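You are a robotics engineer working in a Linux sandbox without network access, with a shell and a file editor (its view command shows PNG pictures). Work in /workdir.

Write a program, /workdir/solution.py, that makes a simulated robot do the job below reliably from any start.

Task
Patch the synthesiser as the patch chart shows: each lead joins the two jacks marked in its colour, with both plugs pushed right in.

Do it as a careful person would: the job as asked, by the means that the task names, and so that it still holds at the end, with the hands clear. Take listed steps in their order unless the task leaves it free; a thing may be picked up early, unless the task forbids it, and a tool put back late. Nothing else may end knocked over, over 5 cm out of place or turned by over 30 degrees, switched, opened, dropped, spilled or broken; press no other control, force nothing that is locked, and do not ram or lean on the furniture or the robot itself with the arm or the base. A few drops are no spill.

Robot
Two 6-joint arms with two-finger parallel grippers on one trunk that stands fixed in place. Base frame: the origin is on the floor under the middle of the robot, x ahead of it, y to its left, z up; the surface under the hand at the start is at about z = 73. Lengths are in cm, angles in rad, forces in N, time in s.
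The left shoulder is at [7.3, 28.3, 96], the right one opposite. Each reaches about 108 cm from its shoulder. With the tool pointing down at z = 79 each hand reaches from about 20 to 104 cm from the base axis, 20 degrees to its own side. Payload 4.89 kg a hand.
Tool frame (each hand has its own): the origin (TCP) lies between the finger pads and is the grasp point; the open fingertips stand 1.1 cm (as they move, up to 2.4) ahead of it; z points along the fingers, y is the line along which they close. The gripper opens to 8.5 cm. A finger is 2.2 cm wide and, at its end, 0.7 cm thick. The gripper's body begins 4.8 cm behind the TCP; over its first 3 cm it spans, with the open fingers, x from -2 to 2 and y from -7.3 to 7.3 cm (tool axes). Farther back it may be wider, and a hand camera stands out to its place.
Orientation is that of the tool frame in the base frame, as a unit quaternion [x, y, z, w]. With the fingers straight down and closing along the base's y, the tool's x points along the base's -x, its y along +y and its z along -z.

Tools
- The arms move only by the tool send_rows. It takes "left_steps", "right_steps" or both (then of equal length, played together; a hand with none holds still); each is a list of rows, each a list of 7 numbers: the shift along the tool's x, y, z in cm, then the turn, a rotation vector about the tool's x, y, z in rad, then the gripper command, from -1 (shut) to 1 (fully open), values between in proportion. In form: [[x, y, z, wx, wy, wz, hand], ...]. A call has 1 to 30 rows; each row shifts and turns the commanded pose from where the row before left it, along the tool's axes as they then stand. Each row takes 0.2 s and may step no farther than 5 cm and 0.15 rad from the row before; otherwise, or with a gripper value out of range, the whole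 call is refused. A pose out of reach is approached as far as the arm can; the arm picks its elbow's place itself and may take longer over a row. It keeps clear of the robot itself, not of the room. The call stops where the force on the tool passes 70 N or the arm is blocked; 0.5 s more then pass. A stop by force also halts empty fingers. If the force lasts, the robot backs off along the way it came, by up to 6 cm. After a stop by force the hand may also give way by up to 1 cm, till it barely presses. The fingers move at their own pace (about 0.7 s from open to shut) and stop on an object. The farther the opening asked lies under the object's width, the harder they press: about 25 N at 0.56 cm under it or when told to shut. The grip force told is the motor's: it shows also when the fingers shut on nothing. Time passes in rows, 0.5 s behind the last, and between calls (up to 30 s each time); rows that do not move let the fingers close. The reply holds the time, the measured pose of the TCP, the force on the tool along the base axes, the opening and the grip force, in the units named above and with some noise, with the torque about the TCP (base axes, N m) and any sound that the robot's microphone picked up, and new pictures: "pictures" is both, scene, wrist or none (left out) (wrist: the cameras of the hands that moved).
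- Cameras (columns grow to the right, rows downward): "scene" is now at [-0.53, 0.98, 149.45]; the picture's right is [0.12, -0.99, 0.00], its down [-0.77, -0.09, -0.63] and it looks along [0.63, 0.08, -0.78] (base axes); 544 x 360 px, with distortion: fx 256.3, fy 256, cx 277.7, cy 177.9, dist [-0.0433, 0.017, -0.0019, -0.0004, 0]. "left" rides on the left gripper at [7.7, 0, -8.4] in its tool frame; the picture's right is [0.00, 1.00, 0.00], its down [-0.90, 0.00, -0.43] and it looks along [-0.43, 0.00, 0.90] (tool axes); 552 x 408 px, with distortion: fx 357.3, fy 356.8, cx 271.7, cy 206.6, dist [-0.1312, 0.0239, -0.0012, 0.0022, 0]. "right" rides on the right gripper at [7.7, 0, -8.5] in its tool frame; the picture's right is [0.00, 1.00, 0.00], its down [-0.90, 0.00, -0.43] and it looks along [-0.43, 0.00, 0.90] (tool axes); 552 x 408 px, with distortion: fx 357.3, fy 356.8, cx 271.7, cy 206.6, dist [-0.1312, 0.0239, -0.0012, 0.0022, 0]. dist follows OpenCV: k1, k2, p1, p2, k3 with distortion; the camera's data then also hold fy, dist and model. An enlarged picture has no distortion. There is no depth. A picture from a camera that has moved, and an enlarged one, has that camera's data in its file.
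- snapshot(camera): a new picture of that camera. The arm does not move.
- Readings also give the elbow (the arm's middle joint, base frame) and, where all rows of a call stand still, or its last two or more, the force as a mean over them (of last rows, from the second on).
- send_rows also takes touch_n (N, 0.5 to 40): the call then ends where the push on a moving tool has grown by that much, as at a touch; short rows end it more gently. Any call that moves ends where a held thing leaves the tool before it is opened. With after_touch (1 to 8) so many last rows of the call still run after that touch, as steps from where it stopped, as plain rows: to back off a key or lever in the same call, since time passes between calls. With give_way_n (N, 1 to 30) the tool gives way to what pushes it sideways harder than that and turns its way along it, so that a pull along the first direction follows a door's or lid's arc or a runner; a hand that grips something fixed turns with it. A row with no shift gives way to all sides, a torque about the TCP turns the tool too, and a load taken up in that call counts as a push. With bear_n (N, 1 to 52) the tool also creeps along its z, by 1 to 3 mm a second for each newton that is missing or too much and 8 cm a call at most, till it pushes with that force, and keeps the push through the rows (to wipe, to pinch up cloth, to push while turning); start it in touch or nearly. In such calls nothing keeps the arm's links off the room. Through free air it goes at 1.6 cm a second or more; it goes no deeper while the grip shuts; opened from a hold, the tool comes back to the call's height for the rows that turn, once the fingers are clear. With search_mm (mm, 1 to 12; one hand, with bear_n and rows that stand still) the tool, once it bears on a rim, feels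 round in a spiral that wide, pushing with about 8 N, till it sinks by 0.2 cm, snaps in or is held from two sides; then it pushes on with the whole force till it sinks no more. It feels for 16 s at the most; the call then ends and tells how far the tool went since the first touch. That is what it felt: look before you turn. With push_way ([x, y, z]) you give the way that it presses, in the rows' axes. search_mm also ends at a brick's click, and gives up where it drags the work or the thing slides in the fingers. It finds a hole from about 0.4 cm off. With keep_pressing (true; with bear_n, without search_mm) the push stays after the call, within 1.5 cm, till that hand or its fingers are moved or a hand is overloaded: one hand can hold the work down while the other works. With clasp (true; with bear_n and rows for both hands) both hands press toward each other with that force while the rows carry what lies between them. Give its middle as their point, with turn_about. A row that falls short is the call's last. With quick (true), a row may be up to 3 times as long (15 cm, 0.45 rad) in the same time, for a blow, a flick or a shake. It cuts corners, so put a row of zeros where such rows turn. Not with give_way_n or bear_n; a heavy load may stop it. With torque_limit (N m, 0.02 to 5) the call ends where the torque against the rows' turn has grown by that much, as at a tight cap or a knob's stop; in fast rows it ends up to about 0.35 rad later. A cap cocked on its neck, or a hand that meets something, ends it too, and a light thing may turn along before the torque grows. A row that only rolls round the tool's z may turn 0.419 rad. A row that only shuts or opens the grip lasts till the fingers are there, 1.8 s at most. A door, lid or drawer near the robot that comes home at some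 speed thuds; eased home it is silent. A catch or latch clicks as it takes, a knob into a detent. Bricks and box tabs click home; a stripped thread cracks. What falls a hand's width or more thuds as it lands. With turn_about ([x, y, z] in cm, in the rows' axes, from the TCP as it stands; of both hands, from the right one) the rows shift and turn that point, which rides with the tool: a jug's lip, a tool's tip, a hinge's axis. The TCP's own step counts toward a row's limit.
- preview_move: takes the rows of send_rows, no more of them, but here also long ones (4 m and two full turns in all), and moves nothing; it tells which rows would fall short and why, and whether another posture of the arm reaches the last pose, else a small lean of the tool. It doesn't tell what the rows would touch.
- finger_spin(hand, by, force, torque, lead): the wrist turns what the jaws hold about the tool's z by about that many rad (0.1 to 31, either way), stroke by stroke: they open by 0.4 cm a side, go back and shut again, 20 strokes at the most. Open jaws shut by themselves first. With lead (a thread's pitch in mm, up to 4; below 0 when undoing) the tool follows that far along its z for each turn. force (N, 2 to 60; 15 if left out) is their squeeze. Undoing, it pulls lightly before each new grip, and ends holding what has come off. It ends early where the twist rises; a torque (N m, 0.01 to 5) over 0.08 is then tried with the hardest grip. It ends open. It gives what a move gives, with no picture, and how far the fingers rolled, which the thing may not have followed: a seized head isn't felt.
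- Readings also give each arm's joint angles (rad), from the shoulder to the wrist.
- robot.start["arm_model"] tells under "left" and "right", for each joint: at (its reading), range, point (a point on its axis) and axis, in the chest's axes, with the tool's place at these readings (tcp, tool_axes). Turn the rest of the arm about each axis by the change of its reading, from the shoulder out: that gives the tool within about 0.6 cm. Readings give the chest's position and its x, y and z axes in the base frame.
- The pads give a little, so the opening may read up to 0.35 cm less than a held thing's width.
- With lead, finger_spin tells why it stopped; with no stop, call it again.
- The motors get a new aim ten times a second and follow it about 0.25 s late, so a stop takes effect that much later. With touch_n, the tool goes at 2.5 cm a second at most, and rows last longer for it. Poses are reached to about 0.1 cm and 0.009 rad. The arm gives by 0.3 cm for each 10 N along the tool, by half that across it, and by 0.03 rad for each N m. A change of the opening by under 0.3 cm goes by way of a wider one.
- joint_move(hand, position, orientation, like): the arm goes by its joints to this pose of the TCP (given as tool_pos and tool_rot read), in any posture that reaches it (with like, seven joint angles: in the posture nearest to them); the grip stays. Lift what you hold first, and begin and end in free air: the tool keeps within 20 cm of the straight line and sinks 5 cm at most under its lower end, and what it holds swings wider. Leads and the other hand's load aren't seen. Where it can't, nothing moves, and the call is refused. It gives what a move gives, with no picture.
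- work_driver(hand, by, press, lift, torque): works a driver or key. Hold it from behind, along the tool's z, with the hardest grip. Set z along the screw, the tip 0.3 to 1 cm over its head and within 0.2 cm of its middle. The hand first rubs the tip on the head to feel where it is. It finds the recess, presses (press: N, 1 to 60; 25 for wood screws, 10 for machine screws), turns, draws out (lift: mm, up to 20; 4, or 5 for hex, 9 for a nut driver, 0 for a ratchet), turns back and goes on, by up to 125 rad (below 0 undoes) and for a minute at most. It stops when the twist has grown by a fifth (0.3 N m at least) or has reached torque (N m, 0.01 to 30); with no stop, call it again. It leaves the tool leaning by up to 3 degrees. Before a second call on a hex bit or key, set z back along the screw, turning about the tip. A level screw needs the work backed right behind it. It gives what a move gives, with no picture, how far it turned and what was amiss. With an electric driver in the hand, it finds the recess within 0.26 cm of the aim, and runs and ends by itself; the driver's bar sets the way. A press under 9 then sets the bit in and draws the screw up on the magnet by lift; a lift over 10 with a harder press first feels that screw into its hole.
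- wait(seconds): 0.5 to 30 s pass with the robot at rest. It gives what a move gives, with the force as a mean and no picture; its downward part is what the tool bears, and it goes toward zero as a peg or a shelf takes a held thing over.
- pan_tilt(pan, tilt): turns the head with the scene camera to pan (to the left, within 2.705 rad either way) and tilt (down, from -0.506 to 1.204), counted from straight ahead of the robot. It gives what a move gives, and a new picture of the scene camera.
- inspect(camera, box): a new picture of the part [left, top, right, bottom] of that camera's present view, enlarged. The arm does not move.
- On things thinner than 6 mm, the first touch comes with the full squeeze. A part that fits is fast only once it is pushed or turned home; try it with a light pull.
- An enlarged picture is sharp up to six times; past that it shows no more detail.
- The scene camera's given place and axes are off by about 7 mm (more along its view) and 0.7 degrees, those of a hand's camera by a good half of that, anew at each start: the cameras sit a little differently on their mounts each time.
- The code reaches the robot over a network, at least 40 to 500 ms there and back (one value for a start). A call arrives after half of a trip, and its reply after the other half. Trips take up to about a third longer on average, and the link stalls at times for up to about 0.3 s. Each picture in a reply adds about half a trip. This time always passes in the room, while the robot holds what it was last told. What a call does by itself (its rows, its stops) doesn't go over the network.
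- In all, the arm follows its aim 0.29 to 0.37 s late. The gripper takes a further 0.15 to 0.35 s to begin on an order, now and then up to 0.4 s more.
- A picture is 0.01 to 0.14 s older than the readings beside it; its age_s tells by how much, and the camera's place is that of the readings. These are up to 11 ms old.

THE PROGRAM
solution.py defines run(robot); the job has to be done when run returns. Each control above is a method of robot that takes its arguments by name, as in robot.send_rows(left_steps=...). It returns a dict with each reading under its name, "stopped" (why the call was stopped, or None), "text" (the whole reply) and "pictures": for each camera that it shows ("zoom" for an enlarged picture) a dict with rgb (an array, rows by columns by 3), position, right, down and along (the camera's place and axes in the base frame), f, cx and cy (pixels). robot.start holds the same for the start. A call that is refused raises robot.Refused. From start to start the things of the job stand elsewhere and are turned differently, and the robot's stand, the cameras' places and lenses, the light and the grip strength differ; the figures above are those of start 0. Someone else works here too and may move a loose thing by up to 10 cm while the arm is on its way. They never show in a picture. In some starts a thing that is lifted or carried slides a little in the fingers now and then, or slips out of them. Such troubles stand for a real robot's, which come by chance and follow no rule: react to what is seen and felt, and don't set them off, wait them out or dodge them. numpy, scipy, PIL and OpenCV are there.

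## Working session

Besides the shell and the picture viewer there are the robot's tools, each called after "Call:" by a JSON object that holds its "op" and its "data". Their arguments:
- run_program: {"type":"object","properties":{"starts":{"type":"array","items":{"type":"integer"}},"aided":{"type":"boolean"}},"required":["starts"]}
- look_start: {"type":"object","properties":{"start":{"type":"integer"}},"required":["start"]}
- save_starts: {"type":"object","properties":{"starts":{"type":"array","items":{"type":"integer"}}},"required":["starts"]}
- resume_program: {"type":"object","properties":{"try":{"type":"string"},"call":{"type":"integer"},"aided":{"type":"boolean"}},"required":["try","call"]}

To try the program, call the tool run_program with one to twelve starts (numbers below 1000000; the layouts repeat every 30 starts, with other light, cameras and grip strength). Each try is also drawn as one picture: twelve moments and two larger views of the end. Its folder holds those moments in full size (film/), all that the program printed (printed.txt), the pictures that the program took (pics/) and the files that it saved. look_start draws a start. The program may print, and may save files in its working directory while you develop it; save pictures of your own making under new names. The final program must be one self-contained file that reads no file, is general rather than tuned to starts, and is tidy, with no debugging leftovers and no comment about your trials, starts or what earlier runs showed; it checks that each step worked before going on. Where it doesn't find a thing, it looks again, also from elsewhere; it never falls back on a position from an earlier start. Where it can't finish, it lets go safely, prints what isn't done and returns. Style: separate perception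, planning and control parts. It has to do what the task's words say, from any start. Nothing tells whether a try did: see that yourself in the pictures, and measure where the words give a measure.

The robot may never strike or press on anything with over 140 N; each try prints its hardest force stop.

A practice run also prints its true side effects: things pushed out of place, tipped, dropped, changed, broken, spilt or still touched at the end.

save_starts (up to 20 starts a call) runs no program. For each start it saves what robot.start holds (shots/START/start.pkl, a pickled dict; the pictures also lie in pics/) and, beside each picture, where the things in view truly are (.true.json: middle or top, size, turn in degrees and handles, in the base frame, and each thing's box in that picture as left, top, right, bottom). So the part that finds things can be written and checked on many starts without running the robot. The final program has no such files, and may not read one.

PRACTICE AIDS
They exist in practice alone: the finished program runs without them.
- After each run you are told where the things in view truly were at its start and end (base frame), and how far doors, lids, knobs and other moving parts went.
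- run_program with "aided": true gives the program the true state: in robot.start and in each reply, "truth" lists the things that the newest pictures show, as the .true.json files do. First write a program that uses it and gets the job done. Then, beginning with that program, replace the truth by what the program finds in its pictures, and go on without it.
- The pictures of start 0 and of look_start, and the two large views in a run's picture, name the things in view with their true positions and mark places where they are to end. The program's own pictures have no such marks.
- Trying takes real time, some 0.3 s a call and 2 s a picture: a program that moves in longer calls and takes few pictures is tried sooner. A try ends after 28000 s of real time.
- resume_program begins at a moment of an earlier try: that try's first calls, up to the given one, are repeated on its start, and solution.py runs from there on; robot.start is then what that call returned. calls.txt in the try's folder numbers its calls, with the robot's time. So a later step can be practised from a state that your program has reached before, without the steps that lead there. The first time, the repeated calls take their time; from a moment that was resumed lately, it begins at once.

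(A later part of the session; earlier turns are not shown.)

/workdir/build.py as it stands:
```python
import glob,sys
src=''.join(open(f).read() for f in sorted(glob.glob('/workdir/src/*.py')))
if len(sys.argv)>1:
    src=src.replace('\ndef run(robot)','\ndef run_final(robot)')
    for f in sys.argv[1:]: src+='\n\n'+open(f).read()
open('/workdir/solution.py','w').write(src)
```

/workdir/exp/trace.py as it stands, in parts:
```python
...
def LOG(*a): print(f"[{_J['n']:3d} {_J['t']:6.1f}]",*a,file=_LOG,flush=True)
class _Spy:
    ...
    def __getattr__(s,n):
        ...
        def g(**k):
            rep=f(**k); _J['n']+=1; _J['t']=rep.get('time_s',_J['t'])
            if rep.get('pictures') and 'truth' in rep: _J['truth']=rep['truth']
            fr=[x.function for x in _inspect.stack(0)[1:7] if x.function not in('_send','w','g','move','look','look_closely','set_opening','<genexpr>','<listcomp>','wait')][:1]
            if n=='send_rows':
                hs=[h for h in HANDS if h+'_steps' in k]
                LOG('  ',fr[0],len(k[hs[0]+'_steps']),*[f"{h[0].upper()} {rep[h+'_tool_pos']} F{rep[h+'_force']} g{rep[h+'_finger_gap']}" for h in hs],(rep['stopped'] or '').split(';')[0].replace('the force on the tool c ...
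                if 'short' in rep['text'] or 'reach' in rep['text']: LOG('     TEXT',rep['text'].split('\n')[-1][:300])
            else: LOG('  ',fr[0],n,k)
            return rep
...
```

```bash
cd /workdir && cat src/g_plan.py
```

```text
# ======================================================================================
# Planning: poses and grasps
# ======================================================================================

# A plug is held upright with the tool leaning by 45 degrees; these are in the tool's frame.
FORWARD, PIN_WAY = unit([-1.0, 0.0, 1.0]), unit([1.0, 0.0, 1.0])
FINGER_CORNERS = np.array([[-FINGER_HALF_WIDTH, 0.0, FINGER_REACH], [FINGER_HALF_WIDTH, 0.0, FINGER_REACH]])
UPRIGHT = Plug(FINGER_CORNERS[0] - 1.15 * FORWARD + 2.15 * PIN_WAY, PIN_WAY)
ASKEW = Plug(UPRIGHT.shoulder, FORWARD + PIN_WAY)      # stands for a plug that has turned in the fingers

# Headings, in degrees toward the other hand's side, the best first.
PLUGGING_TURNS = (10.0, 0.0, -10.0, 22.0, -22.0, -32.0)
HOLDING_TURNS, TAKING_TURN = (45.0, 85.0, 10.0), 45.0

# Places (out from the panel's middle, back) from which a camera looks down for leads.
LOOKOUTS = ((21.0, -13.0), (25.0, 5.0), (14.0, -24.0), (40.0, -10.0))
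TRAVEL_Z = 103.0                     # above the standing leads
PLUG_OPENING, CHEEK_OPENING, TAKING_OPENING = 1.7, 2.4, 6.0
NEAR_LIFT, FAR_LIFT = 5.5, 9.0       # how high the end by the lead, or else the other end, is raised


def plan_order(patch):
    """The leads in turn, each as its colour and its (hand, jack) pairs in turn. A hand comes from
    the front, so jacks of the back row go before the front ones near them."""
    def ends(colour):
        pairs = zip(HANDS, sorted(patch[colour], key=JACKS.get))
        return sorted(pairs, key=lambda pair: -JACKS[pair[1]][1])

    def cost(colours):
        places = [np.array(JACKS[jack]) for colour in colours for _, jack in ends(colour)]
        blocking = sum(max(6.0 - abs(later[0] - earlier[0]), 0.0)
                       for earlier, later in itertools.combinations(places, 2) if earlier[1] < later[1])
        return round(blocking, 3), [abs(places[i][0] - places[i + 1][0]) for i in range(0, len(places), 2)]

    return [(colour, ends(colour)) for colour in min(itertools.permutations(patch), key=cost)]


def inward(synth, hand, degrees):
    """The heading that is turned so far from the panel's toward the other hand's side."""
    return synth.heading - SIDE[hand] * degrees


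def on_side(synth, hand, out, back, up):
    """A point so far out from the panel's middle on a hand's side."""
    return synth.at([-SIDE[hand] * out, back, up])


def backed(pose, distance):
    """The pose drawn back along the fingers."""
    return pose.shifted(-distance * pose.axes[:, 2])


def raised(pose, z):
    return pose.shifted(max(z - pose.origin[2], 0.0) * UP)


def holding(in_hand, plug, heading):
    """The tool's pose that has a plug, held in this way, at the given place."""
    axes = tool_axes(heading, 45.0)
    return Frame.placing(in_hand.shoulder, plug.shoulder, turn_onto(axes @ in_hand.axis, plug.axis) @ axes)


def over_jack(in_hand, hole, height, heading):
    """The pose that has a plug upright over a jack, with its tip so high."""
    return holding(in_hand, standing(hole, PIN_LENGTH + height), heading)


def leaving(pose):
    """The poses by which an open hand leaves a standing plug."""
    clear = pose.shifted(1.8 * UP - 4.0 * level(-pose.axes[:, 0]))
    return clear, backed(clear, 7.0)


def plugging_heading(synth, hand, jack, taken):
    """The heading with which a hand comes to a jack, seeing it past the plugs in the taken ones."""
    def room(heading):
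        hole = synth.jack(jack)
        ahead = Frame(hole, turned(UP, heading)).local([synth.jack(other) for other in taken] or np.zeros((0, 3)))
        hidden = np.any((ahead[:, 0] < -2.0) & (np.abs(ahead[:, 1]) < 1.2))
        farthest = leaving(over_jack(UPRIGHT, hole, -PIN_LENGTH, heading))[1]
        return room_in({hand: farthest, OTHER[hand]: watching_pose(synth, OTHER[hand], jack)}) - 10.0 * hidden

    return first_with_room([inward(synth, hand, turn) for turn in PLUGGING_TURNS], room, 3.5)


def is_upright(in_hand):
    """Whether a plug held in this way can be pushed home, firmly and with the fingers clear."""
    proud = np.min((in_hand.shoulder - FINGER_CORNERS) @ in_hand.axis)
    depth = (FINGER_CORNERS[0] - in_hand.along(-1.8)) @ FORWARD
    return angle_between(in_hand.axis, PIN_WAY) < 18 and -0.4 < proud < 1.7 and 0.35 < depth < 2.2


def overview_pose(synth, hand, out=LOOKOUTS[0][0], back=LOOKOUTS[0][1]):
    """High over a hand's own end of the synthesiser, seeing the leads there."""
    return Frame.placing(CAMERA_PLACE, on_side(synth, hand, out, back, 37.0), tool_axes(synth.heading, -8.0))


def aside_pose(hand):
    """Out of the head camera's way."""
    return Frame([52.0, SIDE[hand] * 46.0, 112.0], tool_axes(0.0, 0.0))


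def front_pose(synth, hand):
    """Looking at the panel from the front."""
    return Frame.placing(UPRIGHT.tip, on_side(synth, hand, 10.0, -9.0, 14.0), tool_axes(inward(synth, hand, 15.0), 35.0))


def end_pose(synth, hand):
    """Looking at the panel from a hand's own end."""
    return Frame.placing(UPRIGHT.tip, on_side(synth, hand, 15.0, -5.0, 9.0), tool_axes(inward(synth, hand, 65.0), 35.0))


def waiting_pose(synth, hand):
    """Over and outside a hand's cheek, leaving the front to the other hand."""
    return Frame(on_side(synth, hand, 25.0, 5.0, 22.0), tool_axes(synth.heading, 0.0))


def route(synth, starts, goals, height):
    """Stages that take both hands to their goals, so high over the panel and from the front."""
    if max(np.linalg.norm(goals[hand].origin - starts[hand].origin) for hand in HANDS) < 6.0:
        return [goals]
    between = {}
    for hand in HANDS:
        u, v, z = synth.local(goals[hand].origin)
        between[hand] = Frame(synth.at([u, min(v, -10.5), max(z, height)]), goals[hand].axes)
    return [{hand: raised(starts[hand], synth.origin[2] + height - 4.0) for hand in HANDS}, between, goals]


def watching_pose(synth, hand, jack):
    """Seeing from the side what the other hand holds over a jack, within the lead's reach."""
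    point = synth.jack(jack) + synth.axes @ [-SIDE[hand] * 11.0, -3.0, 15.0]
    return Frame.placing(UPRIGHT.tip, point, tool_axes(inward(synth, hand, 88.0), 35.0))


def checking_pose(synth, hand):
    """Looking at the patched panel from the front."""
    return Frame.placing(CAMERA_PLACE, on_side(synth, hand, 16.0, -24.0, 22.0), tool_axes(inward(synth, hand, 25.0), 25.0))


def hanging_spot(synth, side):
    """Where loose plugs are taken: over the table beside one end of the synthesiser."""
    def room(spot):
        return room_in(*({OTHER[hand]: hanging_pose(synth, OTHER[hand], UPRIGHT, spot), hand: pose}
                         for hand in HANDS for pose in (*peering_poses(synth, hand, spot),
                                                        facing(synth, hand, spot, TAKING_TURN, 0.0))))

    return first_with_room([on_side(synth, side, 25.0, back, 13.0) for back in (2, 6, 10, -2, 14, 18, -6)], room, 5.0)


def hanging_pose(synth, hand, in_hand, spot, turn=HOLDING_TURNS[0]):
    """The pose in which a hand holds one plug so that the other hangs at the spot."""
    axes = tool_axes(inward(synth, hand, turn), 30.0)
    way_out = -axes @ in_hand.axis
    half = np.radians(angle_between(way_out, -UP)) / 2
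    drop = CABLE_LENGTH + PLUG_LENGTH - BARREL_LENGTH / 2 - 2 * CABLE_BEND * (1 - np.cos(half))
    sleeve_end = spot + drop * UP - 2 * CABLE_BEND * np.sin(half) * level(way_out)
    return Frame.placing(in_hand.along(-PLUG_LENGTH), sleeve_end, axes)


def way_round(synth, start, goal):
    """A pose on the way to a hanging pose, so that the hanging lead goes round the synthesiser."""
    u, _, z = synth.local(goal.origin)
    return Frame(synth.at([u, synth.local(start.origin)[1], z]), goal.axes)


def short_of(pose, distance):
    """The pose drawn back square from the plug that it would hold upright."""
    return pose.shifted(-distance * pose.axes @ FORWARD)


def facing(synth, hand, middle, turn, distance):
    """The pose so far short of a plug that hangs straight, with its middle at a point."""
    return short_of(holding(UPRIGHT, standing(middle, -BARREL_LENGTH / 2), inward(synth, hand, turn)), distance)


def peering_poses(synth, hand, middle):
    """Two poses from which a hand sees a hanging plug."""
    return facing(synth, hand, middle + 4.0 * UP, 14.0, 11.0), facing(synth, hand, middle + 2.0 * UP, TAKING_TURN, 8.0)


def plan_taking(synth, surroundings, hand, plug, holder_pose):
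    """The pose that takes a hanging plug upright, clear of its cable, however that is kinked;
    None if there is none."""
    kink = plug.along(-PLUG_LENGTH - 1.0)
    cable = rod(kink, kink + 15.0 * UP - 1.5 * plug.axis * [1, 1, 0], CABLE_RADIUS, 1.0)
    usual = holding(UPRIGHT, plug, inward(synth, hand, TAKING_TURN))

    def room(pose):
        arms = [Arm(hand, short_of(pose, distance), TAKING_OPENING) for distance in (0.0, 4.0, 8.0)]
        return min(room_in(*({hand: short_of(pose, distance), OTHER[hand]: holder_pose} for distance in (0.0, 8.0))),
                   *(surroundings.clearance(arm) + 2.0 for arm in arms), *(gap_between(arm.hand, cable) for arm in arms),
                   *(np.min(arm.end[:, 2] - arm.end[:, 3]) - TABLE_Z - 10.0 for arm in arms))

    best = first_with_room([Frame.placing(UPRIGHT.shoulder, plug.shoulder, turned(plug.axis, degrees) @ usual.axes)
                            for degrees in sorted(range(-100, 101, 10), key=abs)], room, 1.5)
    return best if room(best) > 0.2 else None


def plan_handover(synth, hand, poses, in_hand, spot):
    """Stages in which the hands pass each other, till this one's plug is about to hang at the spot."""
    holder, axes = OTHER[hand], tool_axes(inward(synth, hand, HOLDING_TURNS[0]), 30.0)
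    anchor = raised(poses[holder], spot[2] + 2.0)
    plugs = poses[hand].at(in_hand[hand].middle), anchor.at(in_hand[holder].middle)
    passing = plugs[1] - SIDE[hand] * 14.0 * synth.axes[:, 0] + np.clip(plugs[0][2] - plugs[1][2], 0.0, 14.0) * UP
    release = spot + 9.0 * UP - 5.0 * level(axes[:, 2])
    return [{hand: Frame.placing(in_hand[hand].middle, passing, axes), holder: anchor},
            {hand: Frame.placing(in_hand[hand].middle, release, axes),
             holder: hanging_pose(synth, holder, in_hand[holder], spot)}]


def laying_pose(synth, hand, spot):
    """Where a hand lets go of a lead that it has lowered on to the table, from the spot backward."""
    return Frame([*(spot + 20.0 * synth.axes[:, 1])[:2], TABLE_Z + 6.0], tool_axes(synth.heading, 10.0))


def cheek_pose(synth, hand, lift=0.0):
    """Gripping the cheek on a hand's side, with that end raised and the other on the table."""
    grip = Frame(on_side(synth, hand, CHEEK_MIDDLE, 3.5, FINGER_REACH), tool_axes(synth.heading, 0.0))
    hinge = on_side(synth, hand, -CASE_HALF[0], 0.0, -CASE_HEIGHT)
    tilt = turned(SIDE[hand] * synth.axes[:, 1], np.degrees(lift / (CASE_HALF[0] + CHEEK_MIDDLE)))
    return Frame(hinge + tilt @ (grip.origin - hinge), tilt @ grip.axes)


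@dataclasses.dataclass
class Grasp:
    """A way to pick up a lying plug; the lifter, if any, then raises its end of the synthesiser."""
    hand: str
    plug: Plug
    pose: Frame
    opening: float
    lifter: str
    lift: float
    cost: float


def lying_grasp_pose(plug, heading, lean, roll, offset):
    """The pose with the pads around the barrel and their lowest corner on what it lies on."""
    x = 0.85 * FINGER_HALF_WIDTH * lean / 45.0
    slope = np.radians(abs(lean))
    z = FINGER_REACH - (BARREL_RADIUS - (FINGER_HALF_WIDTH - abs(x)) * np.sin(slope)) / np.cos(slope)
    axes = turned(plug.axis, roll) @ tool_axes(heading, lean)
    return Frame.placing([x, 0.0, z], plug.middle + offset * plug.axis, axes)


def plan_grasps(synth, surroundings, plug, role, clutter, failures):
    """Ways to pick up a plug without touching other things. Clutter tells how much of some
    points on the table other leads or cloth cover; failures are grasps that did not work."""
    grasps, (hand, lifter, lift) = [], role
    lifting = [{lifter: cheek_pose(synth, lifter, height)} for height in (0.0, lift)] if lifter else [{}]
    along = np.degrees(np.arctan2(plug.axis[1], plug.axis[0]))
    headings = [heading for heading in (along - 180, along, along + 180) if abs(heading) < 110]
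    for heading, lean, roll in itertools.product(headings, (0, 15, 25, 35, -15, -30), (0, 10, -10)):
        usual = lying_grasp_pose(plug, heading, lean, roll, 0.0)
        room = room_in({hand: backed(usual, 14.0)}, {hand: raised(usual, TABLE_Z + CABLE_LENGTH)},
                       *({hand: usual, **other} for other in lifting))
        repeats = sum(1.0 / (1.0 + np.linalg.norm(usual.at(CAMERA_PLACE) - failed.pose.at(CAMERA_PLACE)))
                      for failed in failures)
        for offset, opening in itertools.product((0.0, 0.6, -0.6), (2.4, 1.7)) if room > 1.0 else ():
            pose = lying_grasp_pose(plug, heading, lean, roll, offset)
            clearance = surroundings.clearance(Arm(hand, pose, opening))
            swept = Frame(plug.middle + offset * plug.axis, turned(UP, heading)).at(grid(1.3, opening / 2 + 0.9, 0.1))
            cost = (8.0 * clutter(swept) - min(clearance, 1.5) + 0.012 * abs(lean) + 0.3 * abs(offset) - 0.2 * opening
                    + 0.15 * abs(roll) + 0.15 * max(8.0 - room, 0.0) + 0.25 * lift + 2.0 * repeats)
            if clearance > 0.15:
                grasps.append(Grasp(hand, plug, pose, opening, lifter, lift, cost))
    return grasps


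def plan_approach(synth, grasp):
    """The first stage of a grasp: the picker high over the plug and the other hand out of its way."""
    other = OTHER[grasp.hand]
    waiting = (waiting_pose if grasp.lifter else overview_pose)(synth, other)
    plumb = Frame(grasp.pose.origin, turn_onto(grasp.pose.axes[:, 2], -UP) @ grasp.pose.axes)
    return first_with_room([{grasp.hand: raised(pose, TRAVEL_Z), other: waiting}
                            for pose in (backed(grasp.pose, 14.0), plumb)], room_in, 5.0)


def plan_roles(synth, plug, entries, pinned):
    """Who may pick up a plug, and who then raises the synthesiser how high: (picker, lifter, lift).
    Entries are the points where the lead is seen to go under it."""
    u, v, _ = synth.local(plug.middle)
    own = "right" if (entries[:, 0].mean() if pinned and len(entries) else u) > 0 else "left"
    if not pinned:
        return [(own, None, 0.0)]
    roles = [(OTHER[own], own, NEAR_LIFT)] if v < 0 and abs(u) < CASE_HALF[0] + 14.0 else []
    if len(entries) and np.abs(entries[:, 0]).max() < CASE_HALF[0] - 3.0:
        roles.append((own, OTHER[own], FAR_LIFT))
    return roles


def drawing_pose(synth, grasp, flatter):
    """Where the picker has drawn the whole lead out from under the raised synthesiser."""
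    u, v, _ = synth.local(grasp.plug.middle)
    start, lifting = grasp.pose, cheek_pose(synth, grasp.lifter, grasp.lift + 2.5)

    def room(end):
        return room_in(*({grasp.hand: Frame(origin, start.axes), grasp.lifter: lifting}
                         for origin in np.linspace(start.origin, end, 5)[1:]))

    ends = [synth.at([0.35 * u + SIDE[grasp.lifter] * away, np.copysign(15.0 + flatter, v), 35.0])
            for away in (0.0, 5.0, 10.0, 15.0, 20.0)]
    return Frame(first_with_room(ends, room, 3.0), start.axes)
```

```bash
cd /workdir && python3 - <<'E'
s=open('exp/trace.py').read()
s=s.replace("""if 'short' in rep['text'] or 'reach' in rep['text']: LOG('     TEXT',rep['text'].split('\\n')[-1][:300])""","""[LOG('     TEXT',l[:300]) for l in rep['text'].split('\\n') if 'short' in l or 'reach' in l]""")
open('exp/trace.py','w').write(s)
E
grep -n "TEXT" exp/trace.py; cat exp/go.py | head; python3 build.py exp/trace.py && python3 -c "import ast;ast.parse(open('solution.py').read())" && cp -r src old/src_023
```

```text
17:                [LOG('     TEXT',l[:300]) for l in rep['text'].split('\n') if 'short' in l or 'reach' in l]
def run(robot):
    try: run_final(_Spy(robot))
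    except Exception: LOG(_tb.format_exc()); print(_tb.format_exc())
    print('cpu',round(_time.process_time()),'t',_J['t'])
```

Call:
{"op": "run_program", "data": {"starts": [1,5,17,9,2,6,19,3], "aided": true}}

```text
start 1: the program crashed; ended at 0 s after 0 calls; force stops 0; side effects: none; picture: runs/023_start1/film.png
truly, at the start (base frame, cm): red patch lead middle [69.9, 23.0, 73.2]; red patch plug middle [53.5, 23.3, 73.5], turned 92.0 degrees; red patch plug middle [86.3, 22.7, 73.5], turned -100.0 degrees; yellow patch lead middle [74.1, 18.4, 73.2]; yellow patch plug middle [57.8, 19.9, 73.5], turned -99.0 degrees; yellow patch plug middle [90.5, 17.0, 73.5], turned 86.0 degrees; blue patch lead middle [73.5, -13.0, 73.4]; blue patch plug middle [87.1, -21.0, 73.5], turned 71.0 degrees; green patch lead middle [55.2, -32.9, 73.7]; green patch plug middle [51.2, -17.8, 73.5], turned 30.0 degrees; green patch plug middle [50.3, -47.3, 73.6], turned 154.0 degrees; purple patch lead middle [69.0, -28.6, 73.2]; purple patch plug middle [52.8, -31.2, 73.5], turned -82.0 degrees; purple patch plug middle [85.2, -25.9, 73.5], turned 101.0 degrees; synthesiser oscillator knob middle [61.7, 9.3, 78.7], turned to 0.0 degrees (shut 0.0, open 280.0); synthesiser filter knob middle [62.6, 1.2, 78.7], turned to 140.0 degrees (shut 0.0, open 280.0)
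truly, at the end (base frame, cm): red patch lead middle [69.9, 23.0, 73.2]; red patch plug middle [53.5, 23.3, 73.5], turned 92.0 degrees; red patch plug middle [86.3, 22.7, 73.5], turned -100.0 degrees; yellow patch lead middle [74.1, 18.4, 73.2]; yellow patch plug middle [57.8, 19.9, 73.5], turned -99.0 degrees; yellow patch plug middle [90.5, 17.0, 73.5], turned 86.0 degrees; blue patch lead middle [73.5, -13.0, 73.4]; blue patch plug middle [87.1, -21.0, 73.5], turned 71.0 degrees; green patch lead middle [55.2, -32.9, 73.7]; green patch plug middle [51.2, -17.8, 73.5], turned 30.0 degrees; green patch plug middle [50.3, -47.3, 73.6], turned 154.0 degrees; purple patch lead middle [69.0, -28.6, 73.2]; purple patch plug middle [52.8, -31.2, 73.5], turned -82.0 degrees; purple patch plug middle [85.2, -25.9, 73.5], turned 101.0 degrees; synthesiser oscillator knob middle [61.7, 9.3, 78.7], turned to 0.0 degrees (shut 0.0, open 280.0); synthesiser filter knob middle [62.6, 1.2, 78.7], turned to 140.0 degrees (shut 0.0, open 280.0)
truly, parts that move: synthesiser oscillator knob turns from 0 (shut) to 280 (open) degrees: 0 at the start, 0 to 0 on the way, 0 at the end; synthesiser filter knob turns from 0 (shut) to 280 (open) degrees: 140 at the start, 140 to 140 on the way, 140 at the end
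Traceback (most recent call last):
KeyError: 'run'

start 5: the program crashed; ended at 0 s after 0 calls; force stops 0; side effects: none; picture: runs/023_start5/film.png
truly, at the start (base frame, cm): red patch lead middle [69.1, 25.0, 73.2]; red patch plug middle [52.8, 27.2, 73.5], turned 85.0 degrees; red patch plug middle [85.3, 22.8, 73.5], turned -107.0 degrees; yellow patch lead middle [54.3, 16.4, 73.2]; yellow patch plug middle [38.7, 21.5, 73.5], turned -110.0 degrees; yellow patch plug middle [69.9, 11.4, 73.5], turned 74.0 degrees; blue patch lead middle [53.6, -14.5, 73.2]; blue patch plug middle [37.5, -11.3, 73.5], turned 87.0 degrees; blue patch plug middle [69.7, -17.7, 73.5], turned -140.0 degrees; green patch lead middle [55.9, -16.8, 73.4]; green patch plug middle [39.8, -20.1, 73.5], turned 100.0 degrees; green patch plug middle [72.1, -14.4, 73.5], turned -82.0 degrees; purple patch lead middle [57.2, -27.7, 73.2]; purple patch plug middle [41.2, -24.2, 73.5], turned -105.0 degrees; purple patch plug middle [73.3, -31.2, 73.5], turned 79.0 degrees; synthesiser oscillator knob middle [58.8, 13.0, 78.7], turned to 0.0 degrees (shut 0.0, open 280.0)
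truly, at the end (base frame, cm): red patch lead middle [69.1, 25.0, 73.2]; red patch plug middle [52.8, 27.2, 73.5], turned 85.0 degrees; red patch plug middle [85.3, 22.8, 73.5], turned -107.0 degrees; yellow patch lead middle [54.3, 16.4, 73.2]; yellow patch plug middle [38.7, 21.5, 73.5], turned -110.0 degrees; yellow patch plug middle [69.9, 11.4, 73.5], turned 74.0 degrees; blue patch lead middle [53.6, -14.5, 73.2]; blue patch plug middle [37.5, -11.3, 73.5], turned 87.0 degrees; blue patch plug middle [69.7, -17.7, 73.5], turned -140.0 degrees; green patch lead middle [55.9, -16.8, 73.4]; green patch plug middle [39.8, -20.1, 73.5], turned 100.0 degrees; green patch plug middle [72.1, -14.4, 73.5], turned -82.0 degrees; purple patch lead middle [57.2, -27.7, 73.2]; purple patch plug middle [41.2, -24.2, 73.5], turned -105.0 degrees; purple patch plug middle [73.3, -31.2, 73.5], turned 79.0 degrees; synthesiser oscillator knob middle [58.8, 13.0, 78.7], turned to 0.0 degrees (shut 0.0, open 280.0)
truly, parts that move: synthesiser oscillator knob turns from 0 (shut) to 280 (open) degrees: 0 at the start, 0 to 0 on the way, 0 at the end
Traceback (most recent call last):
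KeyError: 'run'

start 17: the program crashed; ended at 0 s after 0 calls; force stops 0; side effects: none; picture: runs/023_start17/film.png
truly, at the start (base frame, cm): red patch lead middle [66.1, 31.6, 73.2]; red patch plug middle [49.7, 30.9, 73.5], turned 95.0 degrees; red patch plug middle [82.4, 32.3, 73.5], turned -97.0 degrees; yellow patch lead middle [59.2, 27.8, 73.2]; yellow patch plug middle [42.9, 30.1, 73.5], turned -102.0 degrees; yellow patch plug middle [75.4, 25.6, 73.5], turned 84.0 degrees; blue patch lead middle [57.2, -10.4, 73.2]; blue patch plug middle [41.1, -13.4, 73.5], turned 103.0 degrees; blue patch plug middle [73.4, -7.4, 73.5], turned -127.0 degrees; green patch lead middle [57.6, -17.0, 73.2]; green patch plug middle [41.2, -16.5, 73.5], turned 89.0 degrees; green patch plug middle [74.0, -17.7, 73.5], turned -95.0 degrees; purple patch lead middle [53.3, -21.2, 73.2]; purple patch plug middle [36.9, -21.4, 73.5], turned -92.0 degrees; purple patch plug middle [69.7, -20.9, 73.5], turned 92.0 degrees; synthesiser oscillator knob middle [53.6, 20.1, 78.7], turned to 0.0 degrees (shut 0.0, open 280.0)
truly, at the end (base frame, cm): red patch lead middle [66.1, 31.6, 73.2]; red patch plug middle [49.7, 30.9, 73.5], turned 95.0 degrees; red patch plug middle [82.4, 32.3, 73.5], turned -97.0 degrees; yellow patch lead middle [59.2, 27.8, 73.2]; yellow patch plug middle [42.9, 30.1, 73.5], turned -102.0 degrees; yellow patch plug middle [75.4, 25.6, 73.5], turned 84.0 degrees; blue patch lead middle [57.2, -10.4, 73.2]; blue patch plug middle [41.1, -13.4, 73.5], turned 103.0 degrees; blue patch plug middle [73.4, -7.4, 73.5], turned -127.0 degrees; green patch lead middle [57.6, -17.0, 73.2]; green patch plug middle [41.2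, -16.5, 73.5], turned 89.0 degrees; green patch plug middle [74.0, -17.7, 73.5], turned -95.0 degrees; purple patch lead middle [53.3, -21.2, 73.2]; purple patch plug middle [36.9, -21.4, 73.5], turned -92.0 degrees; purple patch plug middle [69.7, -20.9, 73.5], turned 92.0 degrees; synthesiser oscillator knob middle [53.6, 20.1, 78.7], turned to 0.0 degrees (shut 0.0, open 280.0)
truly, parts that move: synthesiser oscillator knob turns from 0 (shut) to 280 (open) degrees: 0 at the start, 0 to 0 on the way, 0 at the end
Traceback (most recent call last):
KeyError: 'run'

start 9: the program crashed; ended at 0 s after 0 calls; force stops 0; side effects: none; picture: runs/023_start9/film.png
truly, at the start (base frame, cm): red patch lead middle [55.7, 30.0, 73.2]; red patch plug middle [39.3, 29.4, 73.5], turned 95.0 degrees; red patch plug middle [72.1, 30.5, 73.5], turned -97.0 degrees; yellow patch lead middle [56.7, 22.9, 73.2]; yellow patch plug middle [40.5, 24.7, 73.5], turned -100.0 degrees; yellow patch plug middle [73.0, 21.1, 73.5], turned 85.0 degrees; blue patch lead middle [55.8, -15.7, 73.2]; blue patch plug middle [39.4, -16.9, 73.5], turned 98.0 degrees; blue patch plug middle [72.1, -14.6, 73.5], turned 132.0 degrees; green patch lead middle [56.7, -21.0, 73.2]; green patch plug middle [40.4, -20.6, 73.5], turned 83.0 degrees; green patch plug middle [73.1, -20.7, 73.5], turned -95.0 degrees; purple patch lead middle [66.5, -19.8, 73.5]; purple patch plug middle [50.9, -14.9, 73.5], turned -92.0 degrees; purple patch plug middle [82.5, -23.1, 73.5], turned 84.0 degrees; synthesiser oscillator knob middle [54.8, 14.2, 78.7], turned to 0.0 degrees (shut 0.0, open 280.0)
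truly, at the end (base frame, cm): red patch lead middle [55.7, 30.0, 73.2]; red patch plug middle [39.3, 29.4, 73.5], turned 95.0 degrees; red patch plug middle [72.1, 30.5, 73.5], turned -97.0 degrees; yellow patch lead middle [56.7, 22.9, 73.2]; yellow patch plug middle [40.5, 24.7, 73.5], turned -100.0 degrees; yellow patch plug middle [73.0, 21.1, 73.5], turned 85.0 degrees; blue patch lead middle [55.8, -15.7, 73.2]; blue patch plug middle [39.4, -16.9, 73.5], turned 98.0 degrees; blue patch plug middle [72.1, -14.6, 73.5], turned 132.0 degrees; green patch lead middle [56.7, -21.0, 73.2]; green patch plug middle [40.4, -20.6, 73.5], turned 83.0 degrees; green patch plug middle [73.1, -20.7, 73.5], turned -95.0 degrees; purple patch lead middle [66.5, -19.8, 73.5]; purple patch plug middle [50.9, -14.9, 73.5], turned -92.0 degrees; purple patch plug middle [82.5, -23.1, 73.5], turned 84.0 degrees; synthesiser oscillator knob middle [54.8, 14.2, 78.7], turned to 0.0 degrees (shut 0.0, open 280.0)
truly, parts that move: synthesiser oscillator knob turns from 0 (shut) to 280 (open) degrees: 0 at the start, 0 to 0 on the way, 0 at the end
Traceback (most recent call last):
KeyError: 'run'

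start 2: the program crashed; ended at 0 s after 0 calls; force stops 0; side effects: none; picture: runs/023_start2/film.png
truly, at the start (base frame, cm): red patch lead middle [71.7, 23.9, 73.2]; red patch plug middle [56.4, 28.8, 73.5], turned 69.0 degrees; red patch plug middle [88.0, 22.8, 73.5], turned -90.0 degrees; yellow patch lead middle [63.3, 21.0, 73.2]; yellow patch plug middle [47.0, 22.5, 73.5], turned -102.0 degrees; yellow patch plug middle [79.6, 19.7, 73.5], turned 86.0 degrees; blue patch lead middle [64.7, -22.7, 73.2]; blue patch plug middle [48.3, -22.7, 73.5], turned 93.0 degrees; blue patch plug middle [81.1, -22.8, 73.5], turned -138.0 degrees; green patch lead middle [64.7, -25.5, 73.2]; green patch plug middle [48.3, -25.4, 73.5], turned 91.0 degrees; green patch plug middle [81.1, -25.7, 73.5], turned -93.0 degrees; purple patch lead middle [64.3, -30.8, 73.2]; purple patch plug middle [48.0, -32.3, 73.5], turned -88.0 degrees; purple patch plug middle [80.7, -29.2, 73.5], turned 97.0 degrees; synthesiser amplifier knob middle [56.2, -15.2, 78.7], turned to 0.0 degrees (shut 0.0, open 280.0)
truly, at the end (base frame, cm): red patch lead middle [71.7, 23.9, 73.2]; red patch plug middle [56.4, 28.8, 73.5], turned 69.0 degrees; red patch plug middle [88.0, 22.8, 73.5], turned -90.0 degrees; yellow patch lead middle [63.3, 21.0, 73.2]; yellow patch plug middle [47.0, 22.5, 73.5], turned -102.0 degrees; yellow patch plug middle [79.6, 19.7, 73.5], turned 86.0 degrees; blue patch lead middle [64.7, -22.7, 73.2]; blue patch plug middle [48.3, -22.7, 73.5], turned 93.0 degrees; blue patch plug middle [81.1, -22.8, 73.5], turned -138.0 degrees; green patch lead middle [64.7, -25.5, 73.2]; green patch plug middle [48.3, -25.4, 73.5], turned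 91.0 degrees; green patch plug middle [81.1, -25.7, 73.5], turned -93.0 degrees; purple patch lead middle [64.3, -30.8, 73.2]; purple patch plug middle [48.0, -32.3, 73.5], turned -88.0 degrees; purple patch plug middle [80.7, -29.2, 73.5], turned 97.0 degrees; synthesiser amplifier knob middle [56.2, -15.2, 78.7], turned to 0.0 degrees (shut 0.0, open 280.0)
truly, parts that move: synthesiser amplifier knob turns from 0 (shut) to 280 (open) degrees: 0 at the start, 0 to 0 on the way, 0 at the end
Traceback (most recent call last):
KeyError: 'run'

start 6: the program crashed; ended at 0 s after 0 calls; force stops 0; side effects: none; picture: runs/023_start6/film.png
truly, at the start (base frame, cm): red patch lead middle [65.5, 15.2, 73.3]; red patch plug middle [81.0, 20.0, 73.5], turned 102.0 degrees; yellow patch lead middle [64.0, 15.0, 73.3]; yellow patch plug middle [80.2, 12.9, 73.5], turned 85.0 degrees; blue patch lead middle [69.6, -15.9, 73.2]; blue patch plug middle [53.3, -15.2, 73.5], turned 90.0 degrees; blue patch plug middle [86.0, -16.6, 73.5], turned -140.0 degrees; green patch lead middle [62.6, -26.5, 73.2]; green patch plug middle [78.9, -27.5, 73.5], turned -97.0 degrees; purple patch lead middle [69.5, -27.9, 73.4]; purple patch plug middle [53.5, -23.9, 73.5], turned -99.0 degrees; purple patch plug middle [85.4, -31.6, 73.5], turned 79.0 degrees; synthesiser oscillator knob middle [67.8, 16.3, 78.7], turned to 0.0 degrees (shut 0.0, open 280.0); synthesiser filter knob middle [68.5, 8.1, 78.7], turned to 140.0 degrees (shut 0.0, open 280.0); extra long block middle [71.8, 48.5, 78.2], turned -95.0 degrees; red t-shirt middle [68.9, -44.7, 74.0]
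truly, at the end (base frame, cm): red patch lead middle [65.5, 15.2, 73.3]; red patch plug middle [81.0, 20.0, 73.5], turned 102.0 degrees; yellow patch lead middle [64.0, 15.0, 73.3]; yellow patch plug middle [80.2, 12.9, 73.5], turned 85.0 degrees; blue patch lead middle [69.6, -15.9, 73.2]; blue patch plug middle [53.3, -15.2, 73.5], turned 90.0 degrees; blue patch plug middle [86.0, -16.6, 73.5], turned -140.0 degrees; green patch lead middle [62.6, -26.5, 73.2]; green patch plug middle [78.9, -27.5, 73.5], turned -97.0 degrees; purple patch lead middle [69.5, -27.9, 73.4]; purple patch plug middle [53.5, -23.9, 73.5], turned -99.0 degrees; purple patch plug middle [85.4, -31.6, 73.5], turned 79.0 degrees; synthesiser oscillator knob middle [67.8, 16.3, 78.7], turned to 0.0 degrees (shut 0.0, open 280.0); synthesiser filter knob middle [68.5, 8.1, 78.7], turned to 140.0 degrees (shut 0.0, open 280.0); extra long block middle [71.8, 48.5, 78.2], turned -95.0 degrees; red t-shirt middle [68.9, -44.7, 74.0]
truly, parts that move: synthesiser oscillator knob turns from 0 (shut) to 280 (open) degrees: 0 at the start, 0 to 0 on the way, 0 at the end; synthesiser filter knob turns from 0 (shut) to 280 (open) degrees: 140 at the start, 140 to 140 on the way, 140 at the end
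Traceback (most recent call last):
KeyError: 'run'

start 19: the program crashed; ended at 0 s after 0 calls; force stops 0; side effects: none; picture: runs/023_start19/film.png
truly, at the start (base frame, cm): red patch lead middle [57.9, 24.7, 73.2]; red patch plug middle [41.6, 26.2, 73.5], turned 88.0 degrees; red patch plug middle [74.2, 23.2, 73.5], turned -105.0 degrees; yellow patch lead middle [65.0, 26.1, 73.2]; yellow patch plug middle [49.0, 29.6, 73.5], turned -106.0 degrees; yellow patch plug middle [81.0, 22.6, 73.5], turned 79.0 degrees; blue patch lead middle [60.4, -8.8, 73.2]; blue patch plug middle [44.1, -10.7, 73.5], turned 112.0 degrees; blue patch plug middle [76.7, -6.9, 73.5], turned -88.0 degrees; green patch lead middle [62.5, -20.2, 73.2]; green patch plug middle [46.4, -17.0, 73.5], turned 80.0 degrees; green patch plug middle [78.5, -23.4, 73.5], turned -104.0 degrees; purple patch lead middle [67.0, -24.8, 73.2]; purple patch plug middle [51.1, -20.9, 73.5], turned -107.0 degrees; purple patch plug middle [83.0, -28.6, 73.5], turned 78.0 degrees; synthesiser amplifier knob middle [61.0, -5.9, 78.7], turned to 0.0 degrees (shut 0.0, open 280.0)
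truly, at the end (base frame, cm): red patch lead middle [57.9, 24.7, 73.2]; red patch plug middle [41.6, 26.2, 73.5], turned 88.0 degrees; red patch plug middle [74.2, 23.2, 73.5], turned -105.0 degrees; yellow patch lead middle [65.0, 26.1, 73.2]; yellow patch plug middle [49.0, 29.6, 73.5], turned -106.0 degrees; yellow patch plug middle [81.0, 22.6, 73.5], turned 79.0 degrees; blue patch lead middle [60.4, -8.8, 73.2]; blue patch plug middle [44.1, -10.7, 73.5], turned 112.0 degrees; blue patch plug middle [76.7, -6.9, 73.5], turned -88.0 degrees; green patch lead middle [62.5, -20.2, 73.2]; green patch plug middle [46.4, -17.0, 73.5], turned 80.0 degrees; green patch plug middle [78.5, -23.4, 73.5], turned -104.0 degrees; purple patch lead middle [67.0, -24.8, 73.2]; purple patch plug middle [51.1, -20.9, 73.5], turned -107.0 degrees; purple patch plug middle [83.0, -28.6, 73.5], turned 78.0 degrees; synthesiser amplifier knob middle [61.0, -5.9, 78.7], turned to 0.0 degrees (shut 0.0, open 280.0)
truly, parts that move: synthesiser amplifier knob turns from 0 (shut) to 280 (open) degrees: 0 at the start, 0 to 0 on the way, 0 at the end
Traceback (most recent call last):
KeyError: 'run'

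start 3: the program crashed; ended at 0 s after 0 calls; force stops 0; side effects: none; picture: runs/023_start3/film.png
truly, at the start (base frame, cm): red patch lead middle [70.7, 23.6, 73.2]; red patch plug middle [54.3, 23.6, 73.5], turned 93.0 degrees; red patch plug middle [87.1, 23.6, 73.5], turned -99.0 degrees; yellow patch lead middle [78.3, 20.1, 73.2]; yellow patch plug middle [61.9, 20.6, 73.5], turned -95.0 degrees; yellow patch plug middle [94.7, 19.7, 73.5], turned 90.0 degrees; blue patch lead middle [73.9, -11.1, 73.2]; blue patch plug middle [57.6, -12.1, 73.5], turned 96.0 degrees; blue patch plug middle [90.3, -10.1, 73.5], turned -134.0 degrees; green patch lead middle [71.0, -23.1, 73.2]; green patch plug middle [54.7, -21.6, 73.5], turned 86.0 degrees; green patch plug middle [87.3, -24.8, 73.5], turned -98.0 degrees; purple patch lead middle [73.8, -32.1, 73.2]; purple patch plug middle [57.5, -30.4, 73.5], turned -99.0 degrees; purple patch plug middle [90.1, -33.7, 73.5], turned 86.0 degrees; synthesiser amplifier knob middle [74.8, -15.0, 78.7], turned to 0.0 degrees (shut 0.0, open 280.0)
truly, at the end (base frame, cm): red patch lead middle [70.7, 23.6, 73.2]; red patch plug middle [54.3, 23.6, 73.5], turned 93.0 degrees; red patch plug middle [87.1, 23.6, 73.5], turned -99.0 degrees; yellow patch lead middle [78.3, 20.1, 73.2]; yellow patch plug middle [61.9, 20.6, 73.5], turned -95.0 degrees; yellow patch plug middle [94.7, 19.7, 73.5], turned 90.0 degrees; blue patch lead middle [73.9, -11.1, 73.2]; blue patch plug middle [57.6, -12.1, 73.5], turned 96.0 degrees; blue patch plug middle [90.3, -10.1, 73.5], turned -134.0 degrees; green patch lead middle [71.0, -23.1, 73.2]; green patch plug middle [54.7, -21.6, 73.5], turned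 86.0 degrees; green patch plug middle [87.3, -24.8, 73.5], turned -98.0 degrees; purple patch lead middle [73.8, -32.1, 73.2]; purple patch plug middle [57.5, -30.4, 73.5], turned -99.0 degrees; purple patch plug middle [90.1, -33.7, 73.5], turned 86.0 degrees; synthesiser amplifier knob middle [74.8, -15.0, 78.7], turned to 0.0 degrees (shut 0.0, open 280.0)
truly, parts that move: synthesiser amplifier knob turns from 0 (shut) to 280 (open) degrees: 0 at the start, 0 to 0 on the way, 0 at the end
Traceback (most recent call last):
KeyError: 'run'
```

```bash
cd /workdir && python3 build.py exp/trace.py exp/go.py && grep -n "^def run" solution.py
```

```text
1756:def run_final(robot):
1822:def run(robot):
```

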